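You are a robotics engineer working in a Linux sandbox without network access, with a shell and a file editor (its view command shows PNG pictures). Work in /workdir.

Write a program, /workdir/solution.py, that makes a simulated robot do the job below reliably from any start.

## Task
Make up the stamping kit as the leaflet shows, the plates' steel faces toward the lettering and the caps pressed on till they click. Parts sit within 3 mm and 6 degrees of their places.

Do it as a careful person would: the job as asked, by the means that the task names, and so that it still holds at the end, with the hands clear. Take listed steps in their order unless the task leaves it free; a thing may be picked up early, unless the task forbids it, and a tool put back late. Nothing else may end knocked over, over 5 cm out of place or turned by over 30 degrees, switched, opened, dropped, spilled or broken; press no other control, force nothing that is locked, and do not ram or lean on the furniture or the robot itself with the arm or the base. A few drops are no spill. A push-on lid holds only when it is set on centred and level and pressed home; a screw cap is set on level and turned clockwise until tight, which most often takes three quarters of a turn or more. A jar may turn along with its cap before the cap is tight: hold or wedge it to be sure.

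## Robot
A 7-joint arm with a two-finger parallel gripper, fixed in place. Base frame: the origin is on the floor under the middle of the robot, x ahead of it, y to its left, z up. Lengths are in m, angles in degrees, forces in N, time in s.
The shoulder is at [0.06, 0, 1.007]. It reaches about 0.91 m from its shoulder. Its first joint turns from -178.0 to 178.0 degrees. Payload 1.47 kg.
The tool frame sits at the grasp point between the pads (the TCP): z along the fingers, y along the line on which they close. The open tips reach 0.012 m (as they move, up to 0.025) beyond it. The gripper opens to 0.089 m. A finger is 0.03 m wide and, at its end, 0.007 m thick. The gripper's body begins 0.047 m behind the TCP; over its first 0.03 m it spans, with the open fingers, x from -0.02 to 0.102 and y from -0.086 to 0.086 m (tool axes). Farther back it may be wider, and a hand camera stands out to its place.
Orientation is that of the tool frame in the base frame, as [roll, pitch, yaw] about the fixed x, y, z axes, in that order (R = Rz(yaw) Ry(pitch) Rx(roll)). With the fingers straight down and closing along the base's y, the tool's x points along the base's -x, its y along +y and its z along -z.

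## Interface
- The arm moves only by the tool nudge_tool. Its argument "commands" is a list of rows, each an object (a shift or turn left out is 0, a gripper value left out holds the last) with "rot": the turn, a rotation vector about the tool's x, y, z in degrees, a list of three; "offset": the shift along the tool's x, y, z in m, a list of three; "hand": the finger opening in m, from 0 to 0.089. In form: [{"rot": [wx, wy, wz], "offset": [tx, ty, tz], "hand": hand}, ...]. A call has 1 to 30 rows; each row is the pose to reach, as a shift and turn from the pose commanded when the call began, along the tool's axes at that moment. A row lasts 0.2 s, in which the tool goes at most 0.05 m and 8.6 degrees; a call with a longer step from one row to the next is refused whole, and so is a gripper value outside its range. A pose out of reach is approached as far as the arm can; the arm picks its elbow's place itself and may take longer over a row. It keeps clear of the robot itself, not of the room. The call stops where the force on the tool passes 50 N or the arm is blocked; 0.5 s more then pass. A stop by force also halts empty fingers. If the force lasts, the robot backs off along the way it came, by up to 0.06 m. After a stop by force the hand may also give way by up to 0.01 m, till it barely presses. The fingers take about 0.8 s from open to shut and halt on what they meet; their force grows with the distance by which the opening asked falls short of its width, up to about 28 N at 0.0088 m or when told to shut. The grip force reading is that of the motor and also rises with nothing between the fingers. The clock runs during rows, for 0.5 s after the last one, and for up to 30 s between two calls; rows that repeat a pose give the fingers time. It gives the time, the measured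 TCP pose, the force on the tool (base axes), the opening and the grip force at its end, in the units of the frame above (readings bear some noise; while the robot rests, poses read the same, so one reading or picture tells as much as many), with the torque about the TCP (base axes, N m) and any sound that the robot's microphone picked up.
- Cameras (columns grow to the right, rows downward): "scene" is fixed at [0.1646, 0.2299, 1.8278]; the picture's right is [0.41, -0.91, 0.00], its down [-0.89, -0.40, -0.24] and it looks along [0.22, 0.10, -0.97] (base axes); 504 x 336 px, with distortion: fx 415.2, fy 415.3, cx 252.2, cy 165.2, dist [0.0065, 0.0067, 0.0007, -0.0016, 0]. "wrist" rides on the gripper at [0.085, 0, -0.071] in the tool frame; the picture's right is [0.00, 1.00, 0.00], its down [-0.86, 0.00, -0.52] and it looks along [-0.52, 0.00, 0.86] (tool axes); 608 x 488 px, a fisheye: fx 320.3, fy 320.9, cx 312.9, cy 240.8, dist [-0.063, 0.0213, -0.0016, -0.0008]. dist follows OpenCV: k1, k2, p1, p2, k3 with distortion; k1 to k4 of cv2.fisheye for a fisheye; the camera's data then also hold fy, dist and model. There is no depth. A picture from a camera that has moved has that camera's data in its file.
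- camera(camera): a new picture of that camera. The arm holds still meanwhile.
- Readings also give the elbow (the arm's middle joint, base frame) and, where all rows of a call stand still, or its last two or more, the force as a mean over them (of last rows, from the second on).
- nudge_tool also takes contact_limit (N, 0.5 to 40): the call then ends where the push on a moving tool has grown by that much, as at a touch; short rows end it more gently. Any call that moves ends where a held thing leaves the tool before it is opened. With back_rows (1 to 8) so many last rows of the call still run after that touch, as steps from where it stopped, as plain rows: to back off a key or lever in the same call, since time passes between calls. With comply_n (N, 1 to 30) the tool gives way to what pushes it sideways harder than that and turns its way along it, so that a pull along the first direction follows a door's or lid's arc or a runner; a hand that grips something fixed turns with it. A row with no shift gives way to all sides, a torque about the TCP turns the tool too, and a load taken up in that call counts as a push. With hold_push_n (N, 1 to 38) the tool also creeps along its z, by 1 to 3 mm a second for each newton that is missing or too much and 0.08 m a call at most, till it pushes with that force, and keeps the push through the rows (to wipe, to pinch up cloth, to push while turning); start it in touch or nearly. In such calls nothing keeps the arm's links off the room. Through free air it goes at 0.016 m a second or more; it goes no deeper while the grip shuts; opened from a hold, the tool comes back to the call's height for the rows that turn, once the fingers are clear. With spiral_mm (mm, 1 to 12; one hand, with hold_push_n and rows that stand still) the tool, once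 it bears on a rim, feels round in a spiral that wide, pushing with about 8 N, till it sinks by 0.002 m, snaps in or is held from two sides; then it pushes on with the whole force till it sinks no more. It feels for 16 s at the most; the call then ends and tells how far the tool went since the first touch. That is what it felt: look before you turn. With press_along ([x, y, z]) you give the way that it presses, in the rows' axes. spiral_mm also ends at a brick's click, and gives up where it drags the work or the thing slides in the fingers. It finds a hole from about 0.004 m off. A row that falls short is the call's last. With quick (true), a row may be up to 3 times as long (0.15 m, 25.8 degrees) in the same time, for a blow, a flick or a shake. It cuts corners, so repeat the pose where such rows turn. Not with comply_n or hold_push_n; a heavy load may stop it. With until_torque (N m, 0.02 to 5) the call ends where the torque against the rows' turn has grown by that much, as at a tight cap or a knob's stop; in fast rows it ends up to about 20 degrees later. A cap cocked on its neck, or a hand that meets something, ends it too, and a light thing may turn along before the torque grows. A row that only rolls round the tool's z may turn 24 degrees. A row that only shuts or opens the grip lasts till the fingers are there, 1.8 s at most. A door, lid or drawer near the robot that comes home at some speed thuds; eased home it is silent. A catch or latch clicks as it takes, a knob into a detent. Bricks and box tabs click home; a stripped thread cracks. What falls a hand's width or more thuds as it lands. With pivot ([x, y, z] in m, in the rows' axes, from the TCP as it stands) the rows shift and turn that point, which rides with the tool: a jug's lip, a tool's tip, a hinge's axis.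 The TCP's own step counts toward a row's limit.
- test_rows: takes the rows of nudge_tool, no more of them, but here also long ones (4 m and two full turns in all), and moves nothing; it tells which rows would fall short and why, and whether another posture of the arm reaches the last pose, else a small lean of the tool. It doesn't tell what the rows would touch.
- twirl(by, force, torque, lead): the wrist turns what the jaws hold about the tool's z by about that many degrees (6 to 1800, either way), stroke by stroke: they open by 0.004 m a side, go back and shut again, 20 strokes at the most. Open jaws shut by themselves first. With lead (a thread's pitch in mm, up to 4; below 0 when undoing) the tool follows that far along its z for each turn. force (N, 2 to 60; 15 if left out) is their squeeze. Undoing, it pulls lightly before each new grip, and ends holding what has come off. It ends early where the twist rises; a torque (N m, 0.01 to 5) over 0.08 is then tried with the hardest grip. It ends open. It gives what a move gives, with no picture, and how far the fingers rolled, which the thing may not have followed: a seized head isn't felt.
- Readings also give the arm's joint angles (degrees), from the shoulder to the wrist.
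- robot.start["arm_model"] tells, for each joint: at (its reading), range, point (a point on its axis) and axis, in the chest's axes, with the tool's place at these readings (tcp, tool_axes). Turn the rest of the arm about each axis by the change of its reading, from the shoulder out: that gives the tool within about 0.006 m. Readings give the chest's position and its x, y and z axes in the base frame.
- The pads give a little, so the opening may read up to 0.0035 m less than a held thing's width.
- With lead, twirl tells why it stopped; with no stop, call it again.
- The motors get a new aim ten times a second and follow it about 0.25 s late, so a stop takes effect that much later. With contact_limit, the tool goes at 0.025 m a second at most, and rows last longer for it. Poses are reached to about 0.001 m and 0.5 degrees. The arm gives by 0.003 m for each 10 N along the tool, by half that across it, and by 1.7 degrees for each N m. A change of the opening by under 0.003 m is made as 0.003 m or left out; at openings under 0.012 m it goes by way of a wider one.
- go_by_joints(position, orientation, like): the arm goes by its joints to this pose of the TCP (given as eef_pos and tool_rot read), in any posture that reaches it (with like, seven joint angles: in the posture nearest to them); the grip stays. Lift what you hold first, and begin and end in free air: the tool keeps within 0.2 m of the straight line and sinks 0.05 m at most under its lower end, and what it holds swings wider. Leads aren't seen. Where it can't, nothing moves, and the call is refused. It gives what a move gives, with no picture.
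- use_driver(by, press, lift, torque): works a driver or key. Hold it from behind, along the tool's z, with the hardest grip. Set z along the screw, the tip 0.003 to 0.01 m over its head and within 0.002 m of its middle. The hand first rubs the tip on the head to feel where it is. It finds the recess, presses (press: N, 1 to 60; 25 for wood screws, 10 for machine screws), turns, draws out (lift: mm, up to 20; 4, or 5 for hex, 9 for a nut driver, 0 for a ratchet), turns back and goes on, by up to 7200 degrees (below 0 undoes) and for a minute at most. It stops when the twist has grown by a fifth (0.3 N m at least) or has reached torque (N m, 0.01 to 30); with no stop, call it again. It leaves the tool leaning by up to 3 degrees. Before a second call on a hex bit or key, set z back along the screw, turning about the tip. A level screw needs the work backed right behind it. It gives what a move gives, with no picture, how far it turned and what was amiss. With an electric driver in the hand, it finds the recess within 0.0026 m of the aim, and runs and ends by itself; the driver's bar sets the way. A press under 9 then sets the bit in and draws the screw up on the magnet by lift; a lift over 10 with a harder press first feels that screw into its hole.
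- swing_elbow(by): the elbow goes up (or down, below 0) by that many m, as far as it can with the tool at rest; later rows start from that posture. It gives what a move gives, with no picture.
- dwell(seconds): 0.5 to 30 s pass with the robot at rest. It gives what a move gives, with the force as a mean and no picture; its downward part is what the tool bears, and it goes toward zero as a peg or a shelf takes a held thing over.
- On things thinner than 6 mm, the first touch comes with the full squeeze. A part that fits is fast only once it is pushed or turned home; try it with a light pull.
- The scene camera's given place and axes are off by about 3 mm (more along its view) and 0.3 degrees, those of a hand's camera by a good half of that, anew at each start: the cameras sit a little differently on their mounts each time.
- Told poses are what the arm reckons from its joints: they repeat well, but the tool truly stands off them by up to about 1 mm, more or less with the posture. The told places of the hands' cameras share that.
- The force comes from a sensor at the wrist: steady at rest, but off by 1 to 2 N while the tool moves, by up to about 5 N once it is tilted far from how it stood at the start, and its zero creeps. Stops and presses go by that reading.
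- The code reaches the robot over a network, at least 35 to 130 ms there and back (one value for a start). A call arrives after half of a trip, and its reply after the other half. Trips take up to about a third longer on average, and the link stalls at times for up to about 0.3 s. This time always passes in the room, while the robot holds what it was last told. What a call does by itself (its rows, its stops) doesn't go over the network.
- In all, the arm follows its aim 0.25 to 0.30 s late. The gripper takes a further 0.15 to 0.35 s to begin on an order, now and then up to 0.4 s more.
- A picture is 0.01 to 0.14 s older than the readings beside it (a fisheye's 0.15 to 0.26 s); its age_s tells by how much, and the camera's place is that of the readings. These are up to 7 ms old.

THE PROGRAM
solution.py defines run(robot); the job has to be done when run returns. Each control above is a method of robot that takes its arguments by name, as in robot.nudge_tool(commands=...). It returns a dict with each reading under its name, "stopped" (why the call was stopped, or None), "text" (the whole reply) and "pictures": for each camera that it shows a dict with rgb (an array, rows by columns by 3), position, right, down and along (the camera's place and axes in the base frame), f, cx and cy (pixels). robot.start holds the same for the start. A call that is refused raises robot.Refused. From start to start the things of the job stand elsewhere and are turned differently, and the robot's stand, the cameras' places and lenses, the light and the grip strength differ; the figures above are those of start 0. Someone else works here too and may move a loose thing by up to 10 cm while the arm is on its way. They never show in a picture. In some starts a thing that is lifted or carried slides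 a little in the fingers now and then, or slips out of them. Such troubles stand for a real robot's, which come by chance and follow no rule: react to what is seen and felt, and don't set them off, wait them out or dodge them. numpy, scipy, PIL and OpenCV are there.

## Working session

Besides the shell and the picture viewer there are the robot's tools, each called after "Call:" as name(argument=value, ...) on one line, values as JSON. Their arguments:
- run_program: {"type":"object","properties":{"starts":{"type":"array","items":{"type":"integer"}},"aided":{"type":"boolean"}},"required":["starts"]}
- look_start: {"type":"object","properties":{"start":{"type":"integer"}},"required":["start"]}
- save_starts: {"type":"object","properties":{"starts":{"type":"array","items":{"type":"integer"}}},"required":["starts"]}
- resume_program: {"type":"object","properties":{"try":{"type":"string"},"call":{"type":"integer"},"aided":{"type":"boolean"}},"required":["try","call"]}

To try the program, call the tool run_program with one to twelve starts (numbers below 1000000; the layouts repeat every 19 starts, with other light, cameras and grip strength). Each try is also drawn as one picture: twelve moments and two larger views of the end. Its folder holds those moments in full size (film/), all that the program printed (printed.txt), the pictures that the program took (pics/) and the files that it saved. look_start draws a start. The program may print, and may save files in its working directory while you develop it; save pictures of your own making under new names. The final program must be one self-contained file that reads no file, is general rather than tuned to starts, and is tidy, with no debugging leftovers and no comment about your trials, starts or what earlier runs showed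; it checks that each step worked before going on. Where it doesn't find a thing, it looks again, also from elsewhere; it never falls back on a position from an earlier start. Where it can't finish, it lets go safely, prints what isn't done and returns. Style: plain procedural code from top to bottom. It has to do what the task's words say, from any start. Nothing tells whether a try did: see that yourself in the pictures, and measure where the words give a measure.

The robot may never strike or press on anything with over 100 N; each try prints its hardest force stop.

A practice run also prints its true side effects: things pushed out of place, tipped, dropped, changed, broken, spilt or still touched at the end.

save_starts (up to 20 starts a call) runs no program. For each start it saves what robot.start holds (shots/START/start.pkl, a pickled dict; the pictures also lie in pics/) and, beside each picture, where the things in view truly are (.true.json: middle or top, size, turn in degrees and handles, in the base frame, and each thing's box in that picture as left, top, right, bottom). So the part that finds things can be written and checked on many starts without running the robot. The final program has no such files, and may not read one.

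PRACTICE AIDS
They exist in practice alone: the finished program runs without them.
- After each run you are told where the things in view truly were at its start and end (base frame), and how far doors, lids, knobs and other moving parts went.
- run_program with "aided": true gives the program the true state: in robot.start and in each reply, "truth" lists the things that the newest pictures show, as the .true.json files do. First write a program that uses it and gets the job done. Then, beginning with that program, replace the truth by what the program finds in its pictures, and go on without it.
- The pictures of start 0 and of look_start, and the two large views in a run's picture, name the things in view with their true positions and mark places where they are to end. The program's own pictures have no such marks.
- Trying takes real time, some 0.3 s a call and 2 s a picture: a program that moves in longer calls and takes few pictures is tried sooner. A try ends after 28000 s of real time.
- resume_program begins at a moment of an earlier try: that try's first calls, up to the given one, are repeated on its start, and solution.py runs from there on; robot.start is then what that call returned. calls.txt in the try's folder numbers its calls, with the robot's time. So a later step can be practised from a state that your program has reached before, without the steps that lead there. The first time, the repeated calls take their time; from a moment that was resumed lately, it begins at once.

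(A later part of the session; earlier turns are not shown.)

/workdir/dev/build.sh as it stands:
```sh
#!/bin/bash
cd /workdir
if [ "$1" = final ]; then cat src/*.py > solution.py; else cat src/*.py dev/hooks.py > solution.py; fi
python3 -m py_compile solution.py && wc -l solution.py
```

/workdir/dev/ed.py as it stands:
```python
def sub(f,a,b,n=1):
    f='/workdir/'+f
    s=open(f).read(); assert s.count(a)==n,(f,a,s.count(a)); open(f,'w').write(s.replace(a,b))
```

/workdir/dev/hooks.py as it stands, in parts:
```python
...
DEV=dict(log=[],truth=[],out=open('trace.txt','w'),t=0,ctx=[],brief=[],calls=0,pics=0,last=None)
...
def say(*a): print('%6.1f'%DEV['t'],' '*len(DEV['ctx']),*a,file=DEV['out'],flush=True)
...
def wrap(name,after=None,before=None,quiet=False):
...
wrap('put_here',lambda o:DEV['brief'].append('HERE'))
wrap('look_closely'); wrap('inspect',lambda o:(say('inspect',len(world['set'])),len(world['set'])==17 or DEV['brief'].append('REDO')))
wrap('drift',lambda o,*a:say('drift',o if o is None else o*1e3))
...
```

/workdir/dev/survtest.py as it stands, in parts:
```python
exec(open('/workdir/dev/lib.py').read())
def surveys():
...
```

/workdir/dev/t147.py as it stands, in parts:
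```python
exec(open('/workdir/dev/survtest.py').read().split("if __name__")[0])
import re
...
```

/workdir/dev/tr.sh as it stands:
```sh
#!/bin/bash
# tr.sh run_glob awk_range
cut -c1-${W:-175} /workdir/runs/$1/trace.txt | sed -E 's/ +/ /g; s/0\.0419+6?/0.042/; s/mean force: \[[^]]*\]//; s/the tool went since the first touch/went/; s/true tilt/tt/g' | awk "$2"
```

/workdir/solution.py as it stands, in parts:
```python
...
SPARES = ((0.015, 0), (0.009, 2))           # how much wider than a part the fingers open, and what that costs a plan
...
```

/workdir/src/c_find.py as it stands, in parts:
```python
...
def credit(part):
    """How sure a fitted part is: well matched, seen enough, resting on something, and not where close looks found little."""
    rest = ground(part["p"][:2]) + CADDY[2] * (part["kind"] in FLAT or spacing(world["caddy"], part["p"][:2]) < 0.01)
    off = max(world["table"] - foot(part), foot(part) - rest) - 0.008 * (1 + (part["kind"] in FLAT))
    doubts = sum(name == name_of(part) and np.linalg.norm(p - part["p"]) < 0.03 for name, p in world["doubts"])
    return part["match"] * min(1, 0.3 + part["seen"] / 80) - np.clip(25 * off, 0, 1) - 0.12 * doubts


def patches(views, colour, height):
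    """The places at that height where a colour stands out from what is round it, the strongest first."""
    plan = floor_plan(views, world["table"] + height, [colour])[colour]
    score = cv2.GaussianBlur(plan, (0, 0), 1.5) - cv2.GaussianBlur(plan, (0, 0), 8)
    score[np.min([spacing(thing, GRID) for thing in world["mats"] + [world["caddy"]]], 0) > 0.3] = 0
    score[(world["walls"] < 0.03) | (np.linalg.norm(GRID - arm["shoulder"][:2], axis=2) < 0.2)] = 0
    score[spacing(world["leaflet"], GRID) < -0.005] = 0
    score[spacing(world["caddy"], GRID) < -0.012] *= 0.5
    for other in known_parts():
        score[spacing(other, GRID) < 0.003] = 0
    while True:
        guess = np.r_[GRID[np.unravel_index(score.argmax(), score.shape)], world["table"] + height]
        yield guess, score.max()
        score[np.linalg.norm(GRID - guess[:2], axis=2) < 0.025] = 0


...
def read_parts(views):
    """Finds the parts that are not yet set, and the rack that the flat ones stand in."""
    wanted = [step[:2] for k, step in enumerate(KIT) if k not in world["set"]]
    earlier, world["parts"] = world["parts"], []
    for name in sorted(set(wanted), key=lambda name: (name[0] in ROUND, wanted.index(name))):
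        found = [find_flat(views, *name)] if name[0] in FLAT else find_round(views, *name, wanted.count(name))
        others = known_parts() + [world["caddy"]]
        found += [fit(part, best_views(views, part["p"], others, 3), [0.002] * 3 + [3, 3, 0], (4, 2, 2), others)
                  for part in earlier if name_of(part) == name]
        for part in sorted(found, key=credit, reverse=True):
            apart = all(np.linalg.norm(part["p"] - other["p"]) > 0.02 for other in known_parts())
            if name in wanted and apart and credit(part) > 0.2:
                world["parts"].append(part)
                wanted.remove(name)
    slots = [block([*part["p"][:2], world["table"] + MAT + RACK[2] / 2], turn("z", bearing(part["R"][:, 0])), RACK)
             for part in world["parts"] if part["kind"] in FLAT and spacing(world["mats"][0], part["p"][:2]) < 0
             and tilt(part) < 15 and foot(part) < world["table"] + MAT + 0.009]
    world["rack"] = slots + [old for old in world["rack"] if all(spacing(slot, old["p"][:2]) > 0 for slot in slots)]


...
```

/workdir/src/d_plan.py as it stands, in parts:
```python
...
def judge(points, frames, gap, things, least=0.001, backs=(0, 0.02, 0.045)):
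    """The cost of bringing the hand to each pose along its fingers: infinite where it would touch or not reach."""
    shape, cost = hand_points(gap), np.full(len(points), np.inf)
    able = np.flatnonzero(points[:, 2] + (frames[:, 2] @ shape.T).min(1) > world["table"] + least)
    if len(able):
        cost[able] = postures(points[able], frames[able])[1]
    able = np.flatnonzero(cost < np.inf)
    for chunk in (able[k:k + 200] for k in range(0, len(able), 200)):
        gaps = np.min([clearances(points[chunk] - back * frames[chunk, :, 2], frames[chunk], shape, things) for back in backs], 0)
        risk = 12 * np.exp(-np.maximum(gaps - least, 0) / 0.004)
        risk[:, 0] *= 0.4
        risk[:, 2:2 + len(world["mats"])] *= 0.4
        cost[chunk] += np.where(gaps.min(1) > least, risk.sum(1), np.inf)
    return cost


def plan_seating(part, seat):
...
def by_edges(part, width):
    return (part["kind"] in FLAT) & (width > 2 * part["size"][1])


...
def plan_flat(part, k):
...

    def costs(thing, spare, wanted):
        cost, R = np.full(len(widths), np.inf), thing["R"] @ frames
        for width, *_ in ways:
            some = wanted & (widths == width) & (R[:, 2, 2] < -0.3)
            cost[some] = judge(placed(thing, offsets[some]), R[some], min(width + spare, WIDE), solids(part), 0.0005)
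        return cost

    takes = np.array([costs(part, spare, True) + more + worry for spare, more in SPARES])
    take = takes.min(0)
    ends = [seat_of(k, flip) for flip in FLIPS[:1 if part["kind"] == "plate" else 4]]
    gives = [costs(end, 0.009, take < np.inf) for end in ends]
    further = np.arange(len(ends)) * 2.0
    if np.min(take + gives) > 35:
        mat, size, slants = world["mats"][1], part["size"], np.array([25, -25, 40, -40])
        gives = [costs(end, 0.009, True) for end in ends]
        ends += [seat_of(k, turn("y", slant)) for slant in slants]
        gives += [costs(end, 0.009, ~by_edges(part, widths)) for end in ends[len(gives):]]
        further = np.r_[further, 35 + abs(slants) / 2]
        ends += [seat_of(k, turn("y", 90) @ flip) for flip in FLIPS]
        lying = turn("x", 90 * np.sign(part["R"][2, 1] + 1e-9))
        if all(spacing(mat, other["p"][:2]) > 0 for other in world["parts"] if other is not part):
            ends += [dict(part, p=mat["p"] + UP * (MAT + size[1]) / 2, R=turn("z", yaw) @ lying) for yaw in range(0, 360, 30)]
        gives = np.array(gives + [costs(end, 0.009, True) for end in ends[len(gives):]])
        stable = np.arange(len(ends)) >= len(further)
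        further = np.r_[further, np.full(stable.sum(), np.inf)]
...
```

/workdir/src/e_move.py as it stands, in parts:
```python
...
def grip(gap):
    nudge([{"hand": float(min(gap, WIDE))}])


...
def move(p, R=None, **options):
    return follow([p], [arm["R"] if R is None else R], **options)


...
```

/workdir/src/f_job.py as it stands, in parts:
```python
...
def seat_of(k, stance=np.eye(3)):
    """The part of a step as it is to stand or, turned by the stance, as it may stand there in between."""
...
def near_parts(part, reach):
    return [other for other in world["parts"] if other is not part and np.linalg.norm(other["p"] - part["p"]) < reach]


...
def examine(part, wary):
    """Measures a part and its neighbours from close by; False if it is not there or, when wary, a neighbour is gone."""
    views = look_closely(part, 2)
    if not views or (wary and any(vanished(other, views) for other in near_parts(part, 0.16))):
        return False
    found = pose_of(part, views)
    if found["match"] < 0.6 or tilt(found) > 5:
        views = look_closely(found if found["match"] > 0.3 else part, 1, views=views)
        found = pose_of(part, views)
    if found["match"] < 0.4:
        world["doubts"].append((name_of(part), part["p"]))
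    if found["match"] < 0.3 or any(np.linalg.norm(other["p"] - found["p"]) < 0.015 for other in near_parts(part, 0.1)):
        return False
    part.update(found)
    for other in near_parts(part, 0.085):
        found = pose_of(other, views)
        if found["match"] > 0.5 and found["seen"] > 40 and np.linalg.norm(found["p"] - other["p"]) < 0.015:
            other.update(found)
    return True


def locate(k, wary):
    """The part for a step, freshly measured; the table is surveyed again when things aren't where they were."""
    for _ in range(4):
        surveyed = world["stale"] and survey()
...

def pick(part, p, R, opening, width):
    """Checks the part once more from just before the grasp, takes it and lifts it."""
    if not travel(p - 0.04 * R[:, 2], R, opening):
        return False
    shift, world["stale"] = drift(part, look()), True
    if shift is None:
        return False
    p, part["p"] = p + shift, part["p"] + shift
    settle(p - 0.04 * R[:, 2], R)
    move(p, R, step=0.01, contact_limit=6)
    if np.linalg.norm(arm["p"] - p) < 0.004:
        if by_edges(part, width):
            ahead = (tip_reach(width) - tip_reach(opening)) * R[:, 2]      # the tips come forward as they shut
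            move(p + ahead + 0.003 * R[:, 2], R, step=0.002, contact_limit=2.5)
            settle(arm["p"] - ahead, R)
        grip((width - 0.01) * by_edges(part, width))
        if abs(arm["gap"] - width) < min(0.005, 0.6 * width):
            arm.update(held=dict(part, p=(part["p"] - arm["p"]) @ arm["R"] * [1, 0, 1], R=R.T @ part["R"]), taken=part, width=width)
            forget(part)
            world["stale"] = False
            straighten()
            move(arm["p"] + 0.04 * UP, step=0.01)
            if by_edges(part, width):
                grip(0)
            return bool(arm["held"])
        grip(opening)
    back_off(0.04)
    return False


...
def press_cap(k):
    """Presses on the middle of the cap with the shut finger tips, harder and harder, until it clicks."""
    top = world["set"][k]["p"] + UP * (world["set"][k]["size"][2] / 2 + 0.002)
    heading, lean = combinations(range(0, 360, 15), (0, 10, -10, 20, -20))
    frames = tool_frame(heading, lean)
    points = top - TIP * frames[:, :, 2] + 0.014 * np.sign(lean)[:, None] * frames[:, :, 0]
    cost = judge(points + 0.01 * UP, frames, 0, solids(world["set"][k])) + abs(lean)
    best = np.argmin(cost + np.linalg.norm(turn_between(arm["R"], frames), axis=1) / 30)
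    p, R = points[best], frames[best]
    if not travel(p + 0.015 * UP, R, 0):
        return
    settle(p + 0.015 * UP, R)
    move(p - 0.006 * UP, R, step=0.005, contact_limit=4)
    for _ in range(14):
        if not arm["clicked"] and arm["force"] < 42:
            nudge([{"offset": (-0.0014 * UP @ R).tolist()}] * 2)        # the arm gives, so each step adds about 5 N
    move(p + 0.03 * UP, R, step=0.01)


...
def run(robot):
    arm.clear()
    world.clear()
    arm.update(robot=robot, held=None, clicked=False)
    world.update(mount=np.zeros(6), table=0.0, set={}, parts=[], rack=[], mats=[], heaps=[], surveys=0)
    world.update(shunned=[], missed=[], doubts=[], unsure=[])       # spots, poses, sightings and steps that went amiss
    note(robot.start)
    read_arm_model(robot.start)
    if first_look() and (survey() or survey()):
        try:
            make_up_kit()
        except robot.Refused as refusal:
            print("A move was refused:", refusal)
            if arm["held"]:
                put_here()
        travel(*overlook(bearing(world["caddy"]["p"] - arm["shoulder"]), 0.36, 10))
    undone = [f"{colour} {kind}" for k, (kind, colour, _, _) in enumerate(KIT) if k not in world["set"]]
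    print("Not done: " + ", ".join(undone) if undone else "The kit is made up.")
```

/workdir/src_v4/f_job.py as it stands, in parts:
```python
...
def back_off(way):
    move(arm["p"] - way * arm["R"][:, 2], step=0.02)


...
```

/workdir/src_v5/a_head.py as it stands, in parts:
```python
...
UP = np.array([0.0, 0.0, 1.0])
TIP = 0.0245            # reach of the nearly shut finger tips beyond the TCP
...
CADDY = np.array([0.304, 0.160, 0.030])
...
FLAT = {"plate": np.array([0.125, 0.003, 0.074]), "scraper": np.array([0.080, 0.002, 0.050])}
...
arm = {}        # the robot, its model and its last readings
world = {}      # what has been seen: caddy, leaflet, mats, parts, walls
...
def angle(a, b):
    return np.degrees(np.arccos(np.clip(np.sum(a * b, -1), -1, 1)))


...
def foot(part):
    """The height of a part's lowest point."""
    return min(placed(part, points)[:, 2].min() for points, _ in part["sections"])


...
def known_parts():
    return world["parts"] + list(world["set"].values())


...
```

```bash
cd /workdir; python3 - <<'E'
exec(open('/workdir/dev/ed.py').read())
sub('src/c_find.py','''def patches(views''','''def is_double(part, but=None):
    """Whether a known part fills the place of this one already. Flat parts may lie face to face, and a cap may cover a head."""
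    nested = FLAT if part["kind"] in FLAT else ["head"] * int(part["kind"] == "cap" and foot(part) > world["table"] + CADDY[2])
    return any(np.linalg.norm(part["p"] - other["p"]) < 0.018 for other in known_parts() if other is not but and other["kind"] not in nested)


def patches(views''')
sub('src/c_find.py','''            apart = all(np.linalg.norm(part["p"] - other["p"]) > 0.02 for other in known_parts())
            if name in wanted and apart and credit(part) > 0.2:''','''            if name in wanted and credit(part) > 0.2 and not is_double(part):''')
sub('src/f_job.py','''    if found["match"] < 0.3 or any(np.linalg.norm(other["p"] - found["p"]) < 0.015 for other in near_parts(part, 0.1)):''','''    if found["match"] < 0.3 or is_double(found, part):''')
sub('src/f_job.py','''                return True
    world["stale"] = True
    return False
''','''                return True
    if not arm["held"]:
        world["parts"].append(dict(seat_of(k), match=0.0))      # it may have fallen into its place
    world["stale"] = True
    return False
''')
sub('src/f_job.py','''    move(p, R, step=0.01, contact_limit=6)
    if np.linalg''','''    if not move(p, R, step=0.01, contact_limit=6) and bite(part) > 0.009 and not by_edges(part, width):
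        p = arm["p"] - 0.002 * R[:, 2]
        move(p, R)
    if np.linalg''')
sub('src/f_job.py','''def pick(part,''','''def bite(part):
    """How far the finger tips reach over the faces of a flat part."""
    tips = (arm["p"] + TIP * arm["R"][:, 2] - part["p"]) @ part["R"]
    return min((part["size"] / 2 - abs(tips))[::2]) * (part["kind"] in FLAT)


def pick(part,''')
sub('src/f_job.py','''        grip(opening)
    back_off(0.04)
    return False''','''        grip(opening)
    world["failed"].append((p, R))
    back_off(0.04)
    return False''')
sub('src/f_job.py','''    world.update(shunned=[], missed=[], doubts=[], unsure=[])       # spots, poses, sightings and steps that went amiss''','''    world.update(shunned=[], missed=[], failed=[], doubts=[], unsure=[])    # spots, poses, grasps, sightings and steps that went amiss''')
sub('src/d_plan.py','''        cost[chunk] += np.where(gaps.min(1) > least, risk.sum(1), np.inf)
    return cost''','''        cost[chunk] += np.where(gaps.min(1) > least, risk.sum(1), np.inf)
    for p, R in world["failed"]:
        cost += 7 * (np.linalg.norm(points - p, axis=1) < 0.005) * (angle(frames[:, :, 2], R[:, 2]) < 6) * (abs(frames[:, :, 1] @ R[:, 1]) > 0.95)
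    return cost''')
for f in ('dev/lib.py','dev/survtest.py'): 
    s=open(f).read().replace("doubts=[],","doubts=[], failed=[],"); open(f,'w').write(s)
E
python3 - <<'E'
import sys; sys.argv=['x','026_start170#[2-4]$']
exec(open('/workdir/dev/t147.py').read())
E
W=200 dev/tr.sh 026_start170 '/step 7/,/step 8/' | cut -c1-120
```

```text
026_start170#2 True 9 [('plate', array([0.39, 0.6 , 0.8 ]), 19, np.float64(0.53), np.float64(0.53), array([0.52, 1.31, 1.69])), ('plate', array([0.39, 0.59, 0.79]), 9, np.float64(0.41), np.float64(0.41), array([0.64, 0.82, 3.26])), ('scraper', array([0.34, 0.54, 0.78]), 7, np.float64(0.67), np.float64(0.67), array([-0.15,  1.57,  5.61]))]
026_start170#3 True 9 [('plate', array([0.39, 0.6 , 0.8 ]), 20, np.float64(0.53), np.float64(0.53), array([0.43, 1.44, 2.04])), ('plate', array([0.39, 0.59, 0.79]), 9, np.float64(0.42), np.float64(0.42), array([ 0.26, -0.09,  3.38])), ('scraper', array([0.34, 0.54, 0.78]), 5, np.float64(0.69), np.float64(0.69), array([-0.39,  1.38,  4.47]))]
026_start170#4 True 9 [('plate', array([0.39, 0.6 , 0.8 ]), 19, np.float64(0.52), np.float64(0.52), array([-0.17,  1.93,  2.39])), ('plate', array([0.39, 0.59, 0.79]), 9, np.float64(0.45), np.float64(0.45), array([0.03, 0.36, 3.59])), ('scraper', array([0.34, 0.54, 0.78]), 5, np.float64(0.66), np.float64(0.66), array([-0.64,  1.45,  5.04]))]
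 572.2 === step 7 ('cap', 'white') call 317
 589.0 examine True white cap [0.740 0.156 0.763] tilt 0 m 0.97 n 96
 589.0 plan 6.6 ('head 13 tilt 0', 'open 0.051 w 0.036', False, 'head -45 tilt 0')
 599.2 drift [-0.1 -0.1 0. ]
 608.0 pick True gap 0.0356 white cap [0.740 0.155 0.803] tilt 0 m 0.97 n 96
 613.2 aim True caddy m 0.76 err [-0.6 0. -0.6] dyaw -0.1 held white cap [0.636 0.328 0.853] tilt 0 m 0.97 n 96 || err [
 621.5 call 344 {'contact_limit': 5} z 0.8207 F [-0.2, 0.2, 0.1] touch
 625.4 confirm white cap [0.635 0.329 0.801] tilt 0 m 0.65 n 33
 625.4 insert True
 630.6 call 352 {} z 0.8561 F [-0.1, 0.0, 0.0] 
 632.5 call 353 {'contact_limit': 4} z 0.8410 F [-0.5, 0.1, 0.5] touch
 633.6 call 354 {} z 0.8409 F [-0.7, 0.1, 1.5] 
 634.7 call 355 {} z 0.8408 F [-1.0, 0.5, 4.0] 
 635.8 call 356 {} z 0.8407 F [-0.9, -0.3, 5.0] 
 636.9 call 357 {} z 0.8407 F [-0.5, 0.2, 6.2] 
 637.9 call 358 {} z 0.8405 F [-1.7, -0.4, 8.7] 
 639.0 call 359 {} z 0.8405 F [-2.1, -0.8, 10.3] 
 640.1 call 360 {} z 0.8404 F [-1.7, -0.6, 11.1] 
 641.3 call 361 {} z 0.8399 F [-2.8, -0.9, 13.5] 
 642.4 call 362 {} z 0.8395 F [-4.7, -2.5, 15.5] snap heard: snap
 643.9 call 363 {} z 0.8603 F [-0.3, 0.2, -0.1] 
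 643.9 press True
 643.9 === step 8 ('cap', 'white') call 363
```

```bash
cd /workdir; for s in 168 170 159; do awk '/contact_limit.: 4/{s=""} /call [0-9]+ \{\} z/{match($0,/F \[[^]]*\]/); f=substr($0,RSTART+3,RLENGTH-4); split(f,a,", "); s=s" "a[3]; if($0~/snap/) s=s"*("a[1]","a[2]")"} /press /{print s; s=""}' runs/026_start$s/trace.txt; done; grep -h "hold_push_n': [0-9][0-9]" runs/02*/trace.txt | grep snap | sed -E "s/.*hold_push_n': ([0-9.]+).*F (\[[^]]*\]).*/\1 \2/" | sort -n | tr '\n' ';'
```

```text
 3.0 4.2 5.9 7.6 11.3 12.6 14.1 17.1*(-4.7,-4.6) -0.6
 2.9 4.6 6.4 7.4 10.7 12.1 13.9 16.5 17.4*(-6.4,-5.3) -1.1
 1.3 4.1 5.3 6.6 9.3 10.9 12.3 14.7 16.8 17.8 20.5 21.7 23.1 25.1*(-7.9,-7.4) -0.9
 2.5 3.4 4.6 7.0 8.2 9.5 10.7 13.1 14.2 15.3 17.3*(-4.2,-3.6) -0.5
 1.5 4.0 5.0 6.2 8.7 10.3 11.1 13.5 15.5*(-4.7,-2.5) -0.1
 2.0 4.6 5.8 7.2 9.1 10.4 12.6 13.5 14.6 15.9 17.8 20.3*(-6.6,-3.1) -0.5
 2.7 6.0 7.4 8.9 10.3 12.9*(-3.2,1.2) 0.1
 3.7 5.2 6.3 8.0 11.1 12.7 14.1 17.0 18.2 22.0*(-6.1,3.0) 0.2
 2.5 5.8 7.2 9.3 12.4 14.0 15.9 18.2 18.7*(-5.4,2.8) -0.1
14 [-2.7, -0.4, 13.4];14 [-3.1, -3.1, 13.8];14 [-3.3, 0.8, 13.7];14 [-3.5, -3.8, 13.0];14 [-3.6, -3.0, 14.6];14 [-4.3, -0.1, 13.1];14 [-4.3, -2.2, 14.6];14 [-4.4, -2.1, 15.0];14 [-4.4, 2.0, 14.5];14 [-4.8, 1.1, 14.6];14 [-5.1, 1.1, 13.8];20 [-4.0, -5.3, 20.1];20 [-4.1, -3.1, 19.2];20 [-5.1, -3.3, 21.0];20 [-5.1, 1.0, 19.2];20 [-5.2, -5.2, 20.9];20 [-5.5, -3.9, 20.5];20 [-5.5, -4.3, 20.1];20 [-5.6, -3.6, 18.8];20 [-5.6, 0.2, 20.3];20 [-5.7, -3.8, 19.3];20 [-5.8, -4.2, 20.8];20 [-5.8, -5.2, 21.6];20 [-5.8, 2.0, 20.9];20 [-5.8, 2.9, 19.7];20 [-6.1, -3.8, 19.5];20 [-6.6, 4.0, 20.9];20 [-6.7, 0.8, 19.1];20 [-6.9, -0.7, 20.8];20 [-7.0, 3.3, 21.0];20 [-7.1, -1.8, 20.2];20 [-7.3, -1.7, 20.3];20 [-7.4, -4.0, 20.4];26 [-11.2, 0.4,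 25.0];26 [-4.4, -6.7, 26.7];26 [-5.6, 0.6, 22.4];26 [-6.0, -5.8, 26.7];26 [-6.4, -6.3, 26.5];26 [-6.5, -5.8, 25.8];26 [-6.9, -5.0, 25.5];26 [-7.1, -7.4, 26.0];26 [-8.1, -5.8, 25.5];26 [-8.5, -4.2, 26.2];26 [-8.7, -6.7, 26.1];26 [-8.8, -7.1, 25.6];26 [-9.4, -4.8, 26.2];32 [-1.8, -1.8, 4.9];32 [-10.8, -10.2, 34.1];32 [-12.6, 0.8, 33.0];32 [-13.2, 1.2, 32.0];32 [-9.6, -8.3, 32.2];
```

```bash
cd /workdir; python3 - <<'E'
exec(open('/workdir/dev/ed.py').read())
sub('src/f_job.py','''    for _ in range(14):
        if not arm["clicked"] and arm["force"] < 42:
            nudge([{"offset": (-0.0014 * UP @ R).tolist()}] * 2)        # the arm gives, so each step adds about 5 N
    move(p + 0.03 * UP, R, step=0.01)''','''    depth = 0.0
    while not arm["clicked"] and arm["force"] < 40 and depth < 0.05 and arm["p"][2] > p[2] - 0.012:
        nudge([{"offset": (-0.003 * UP @ R).tolist()}] * 2)     # the arm gives, so each step adds a few newtons
        depth += 0.003
    move(arm["p"] + (depth + 0.02) * UP, step=0.01)''')
E
grep -n "^73[0-9]\|^ *73[0-9]" runs/026_start170/calls.txt | head; dev/build.sh; cat > dev/exp_drop4.py <<'E'

# ---- experiment: flats only; each is let fall once or twice near the rack or near the caddy
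ONLY=[13,14,15,16]; DEV['cap']=2600
RNG=np.random.default_rng(int(time.time()*1e3)%100000)
DROP=dict(left=None)
real_step=do_step
def do_step(k):
    if k not in ONLY: return True
    DROP['left']=None
    if k not in DROP and RNG.random()<(.75 if k<16 else .4):
        DROP['left']=int(RNG.integers(1,10)) if RNG.random()<.6 else -int(RNG.integers(1,6))
    DROP[k]=1
    return real_step(k)
real_nudge=nudge
def nudge(rows,**o):
    if DROP['left'] is not None and arm['held'] and not o and rows[-1] and 'travel' in DEV['ctx']:
        n=DROP['left']
        if n<0: n=max(len(rows)+n+2,1)
        if len(rows)<n-2: DROP['left']-=len(rows)
        else:
            DROP['left']=None; w=arm['width']; n=max(n-2,1)
            real_nudge(rows[:n-1]+[dict(r,hand=min(w+.008,.089)) for r in (rows+rows[-1:]*3)[n-1:n+2]]); say('DROPPED',arm['p']*1e3); DEV['brief'].append('DROP')
            real_nudge([{}]*3); real_nudge([{'hand':0.0}]); real_nudge([{}]*5); arm['stopped']='dropped'
            return
    real_nudge(rows,**o)
E
sed -n 728,734p runs/026_start170/calls.txt | cut -c1-200
```

```text
730:730 1327.4 s nudge_tool
731:731 1329.3 s nudge_tool
732:732 1335.6 s nudge_tool
733:733 1336.7 s nudge_tool
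734:734 1336.8 s camera
735:735 1339.5 s nudge_tool
736:736 1340.6 s nudge_tool
737:737 1340.7 s camera
738:738 1343.4 s nudge_tool
739:739 1344.5 s nudge_tool
1771 solution.py
728 1323.8 s nudge_tool
729 1325.5 s nudge_tool
730 1327.4 s nudge_tool
731 1329.3 s nudge_tool
732 1335.6 s nudge_tool
733 1336.7 s nudge_tool
734 1336.8 s camera
```

```bash
cd /workdir; dev/build.sh; cat > dev/exp_only.py <<'E'

ONLY=[13,14,15,16]
real_step=do_step
def do_step(k): return real_step(k) if k in ONLY else True
E
cat dev/exp_only.py >> solution.py
```

```text
1771 solution.py
```

Call:
resume_program(try="026_start170", call=730, aided=true)

```text
start 170: the program ran to its end; ended at 2051 s after 339 calls; force stops 0; side effects: none; picture: runs/027_start170/film.png
truly, at the start (base frame, m): stamping caddy middle [0.555, 0.35, 0.755], turned -45.0 degrees; teal stamper barrel middle [0.793, 0.185, 0.768], turned -45.0 degrees; silicone head middle [0.661, 0.22, 0.756], turned 155.0 degrees; purple stamper barrel middle [0.882, 0.122, 0.765], turned -108.0 degrees; silicone head middle [0.706, 0.098, 0.761], turned -45.0 degrees; pink stamper barrel middle [0.654, 0.115, 0.768], turned -35.0 degrees; silicone head middle [0.748, 0.055, 0.761], turned -45.0 degrees; white mini polish middle [0.479, 0.517, 0.771], turned -125.0 degrees; gold mini polish middle [0.21, 0.529, 0.777], turned 64.0 degrees; red mini polish middle [0.337, 0.499, 0.777], turned -171.0 degrees; green mini polish middle [0.267, 0.502, 0.777], turned -46.0 degrees; blue backed plate middle [0.367, 0.567, 0.785], turned -46.0 degrees; yellow backed plate middle [0.416, 0.614, 0.785], turned -46.0 degrees; red backed plate middle [0.391, 0.591, 0.785], turned -46.0 degrees; plain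 scraper middle [0.343, 0.543, 0.773], turned -46.0 degrees; stamper cap middle [0.684, 0.048, 0.759], turned -123.0 degrees
truly, at the end (base frame, m): stamping caddy middle [0.555, 0.35, 0.755], turned -45.0 degrees; teal stamper barrel middle [0.601, 0.363, 0.774], turned -23.0 degrees; purple stamper barrel middle [0.636, 0.328, 0.774], turned -97.0 degrees; pink stamper barrel middle [0.672, 0.292, 0.774], turned -62.0 degrees; white mini polish middle [0.528, 0.318, 0.783], turned 17.0 degrees; gold mini polish middle [0.557, 0.29, 0.783], turned -89.0 degrees; red mini polish middle [0.586, 0.26, 0.783], turned 100.0 degrees; green mini polish middle [0.614, 0.231, 0.783], turned -154.0 degrees; blue backed plate middle [0.545, 0.446, 0.791], turned -45.0 degrees; yellow backed plate middle [0.523, 0.424, 0.791], turned -45.0 degrees; red backed plate middle [0.5, 0.4, 0.791], turned -45.0 degrees; plain scraper middle [0.46, 0.381, 0.779], turned -45.0 degrees; stamper cap middle [0.672, 0.292, 0.8], turned 151.0 degrees; stamper cap middle [0.636, 0.328, 0.8], turned 9.0 degrees; stamper cap middle [0.601, 0.363, 0.8], turned -84.0 degrees
Not done: teal barrel, purple barrel, pink barrel, rose head, rose head, rose head, white cap, white cap, white cap, white polish, gold polish, red polish, green polish
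S17 |14 nopick S17 nopick S17 nopick S17 |16 p REDO |14
VERDICT ok worst 1.7
cpu 130 real 787 sim 2051 calls 339 pics 81
```

```bash
cd /workdir; W=190 dev/tr.sh 027_start170 '/step 14/,/step 16/' | head -50
```

```text
1424.8 === step 14 ('plate', 'gold') call 47
1451.2 examine True gold plate [0.384 0.593 0.800] tilt 6 m 0.51 n 219 | err [-4.7 -5.1 2.1] tt 18 dyaw -0
1451.2 plan 5.5 ('head 134 tilt 6', 'open 0.018 w 0.003', False, 'head 135 tilt 0')
1459.7 drift [ 0. 0. -0.]
1473.0 pick False gap 0.0181 gold plate [0.384 0.593 0.800] tilt 6 m 0.51 n 219 | err [-1.7 -1.1 1.1] tt 6 dyaw -0
1541.1 SURVEY True mount [ 2.7 0.8 -4. 0.8 -1.3 0. ] caddy m 0.53 err [-0.1 0.6 0.9] dyaw -0.0 leaflet 0.89 mats 2 heaps 1 parts 16 set 1
1541.1 red plate [0.391 0.596 0.788] tilt 17 m 0.49 n 185 | err [2.5 7.9 3. ] tt 6 dyaw -179
1541.1 orange scraper [0.342 0.544 0.778] tilt 5 m 0.63 n 210 | err [-0.8 1.1 5.5] tt 0 dyaw 0
1541.1 purple barrel [0.297 0.843 0.764] tilt 151 m 0.39 n 204 | err [-339.3 514.8 -9.7] tt 0
1541.1 pink barrel [0.833 0.498 0.760] tilt 0 m 0.39 n 46 | err [160.7 206.5 -14.1] tt 0
1541.1 rose head [0.455 0.896 0.752] tilt 141 m 0.37 n 163
1541.1 rose head [0.341 0.985 0.752] tilt 34 m 0.37 n 120
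1541.1 white cap [0.658 0.353 0.770] tilt 66 m 0.39 n 64
1541.1 white cap [0.794 0.383 0.764] tilt 17 m 0.42 n 47
1541.1 white polish [0.774 0.384 0.756] tilt 80 m 0.62 n 27 | err [246.4 65.6 -27.3] tt 0
1541.1 red polish [0.586 0.259 0.754] tilt 180 m 0.82 n 60 | err [ -0.3 -1. -28.7] tt 0
1585.4 examine True gold plate [0.384 0.593 0.800] tilt 3 m 0.62 n 156 | err [-1.7 -1.1 1.1] tt 6 dyaw 0
1585.4 plan 7.9 ('head 133 tilt 10', 'open 0.018 w 0.003', False, 'head 135 tilt 10')
1597.7 drift [0. 0. 0.]
1608.6 pick False gap 0.0181 gold plate [0.384 0.593 0.800] tilt 3 m 0.62 n 156 | err [-1.7 -1.1 1.1] tt 6 dyaw 0
1672.0 SURVEY True mount [ 2.7 0.8 -4. 0.8 -1.3 0. ] caddy m 0.53 err [-0.2 0.5 0.9] dyaw -0.0 leaflet 0.87 mats 2 heaps 1 parts 16 set 1
1672.0 red plate [0.389 0.589 0.789] tilt 8 m 0.42 n 276 | err [-0.1 1.2 3.6] tt 6 dyaw -179
1672.0 purple barrel [0.297 0.848 0.759] tilt 152 m 0.41 n 137 | err [-338.7 520. -14.8] tt 0
1672.0 rose head [0.456 0.892 0.749] tilt 102 m 0.45 n 154
1672.0 rose head [0.340 0.985 0.752] tilt 34 m 0.37 n 116
1672.0 white polish [0.775 0.384 0.756] tilt 78 m 0.69 n 23 | err [246.6 65.6 -27.1] tt 0
1672.0 red polish [0.586 0.259 0.754] tilt 180 m 0.80 n 61 | err [ -0.3 -1. -28.7] tt 0
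1717.2 examine True gold plate [0.386 0.594 0.800] tilt 6 m 0.76 n 296 | err [-0.4 -0.2 0.9] tt 6 dyaw 0
1717.2 plan 8.5 ('head -45 tilt 12', 'open 0.018 w 0.003', False, 'head -45 tilt 10')
1728.2 drift [-0. -0. -0.]
1741.7 pick False gap 0.0181 gold plate [0.386 0.594 0.800] tilt 6 m 0.76 n 296 | err [-0.4 -0.2 0.9] tt 7 dyaw 0
1804.9 SURVEY True mount [ 2.7 0.8 -4. 0.8 -1.3 0. ] caddy m 0.52 err [-0.1 0.6 0.9] dyaw -0.0 leaflet 0.90 mats 2 heaps 1 parts 16 set 1
1804.9 red plate [0.389 0.591 0.788] tilt 9 m 0.42 n 309 | err [0.2 2.5 2.8] tt 6 dyaw 0
1804.9 purple barrel [0.297 0.847 0.759] tilt 148 m 0.43 n 135 | err [-338.7 519.2 -15.4] tt 0
1804.9 rose head [0.456 0.892 0.749] tilt 102 m 0.42 n 154
1804.9 rose head [0.305 1.011 0.750] tilt 114 m 0.40 n 55
1804.9 white cap [0.841 0.413 0.771] tilt 77 m 0.42 n 48
1804.9 white polish [0.774 0.384 0.756] tilt 78 m 0.72 n 23 | err [246.5 65.6 -27.1] tt 0
1804.9 red polish [0.586 0.259 0.755] tilt 180 m 0.80 n 61 | err [ -0.1 -0.8 -28.4] tt 0
1849.7 examine True gold plate [0.385 0.594 0.800] tilt 6 m 0.81 n 296 | err [-0.7 0.3 1. ] tt 7 dyaw 0
1849.7 plan 9.3 ('head 134 tilt 6', 'open 0.018 w 0.003', False, 'head 135 tilt 0')
1857.2 drift [ 0.2 -0.1 0. ]
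1867.3 pick True gap 0.0028 gold plate [0.388 0.596 0.840] tilt 0 m 0.81 n 296 | err [-0.3 0.5 -0.5] tt 0 dyaw 0
1871.9 aim True caddy m 0.61 err [-0. 0.3 -0.9] dyaw 0.0 held gold plate [0.514 0.415 0.836] tilt 0 m 0.81 n 296 | err [ 0.4 -0.2 -1. ] tt 0 dyaw -0
1876.2 call 238 {'contact_limit': 2.5} z 0.8553 F [-0.2, -0.8, -0.2] touch
1877.5 feel [ 0. -0. -0.1]
1887.7 call 245 {'contact_limit': 2.5} z 0.8394 F [-0.1, -0.8, 0.3] touch
1891.4 confirm gold plate [0.524 0.424 0.792] tilt 2 m 0.77 n 54 | err [1.3 0.1 0.9] tt 3 dyaw 0
1891.4 insert True
1891.4 === step 15 ('plate', 'red') call 249
```

```bash
cd /workdir; python3 - <<'E'
exec(open('/workdir/dev/ed.py').read())
sub('src/d_plan.py','''    takes = np.array([costs(part, spare, True) + more + worry for spare, more in SPARES])
''','''    faces = ~by_edges(part, widths)
    pinching = 25 * (faces & (costs(part, 0, faces) == np.inf))         # the shut fingers would hold a neighbour too
    takes = np.array([costs(part, spare, True) + more + worry + pinching for spare, more in SPARES])
''')
sub('src/d_plan.py','''costs(end, 0.009, ~by_edges(part, widths)) for''','''costs(end, 0.009, faces) for''')
sub('dev/hooks.py','''wrap('look_closely');''','''wrap('grip',lambda o,g:DEV['ctx'][-1:]==['pick'] and not arm['held'] and say('grip %.3f -> %.4f'%(g,arm['gap'])))
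wrap('look_closely');''')
E
dev/build.sh; cat dev/exp_drop4.py >> solution.py
```

```text
1774 solution.py
```

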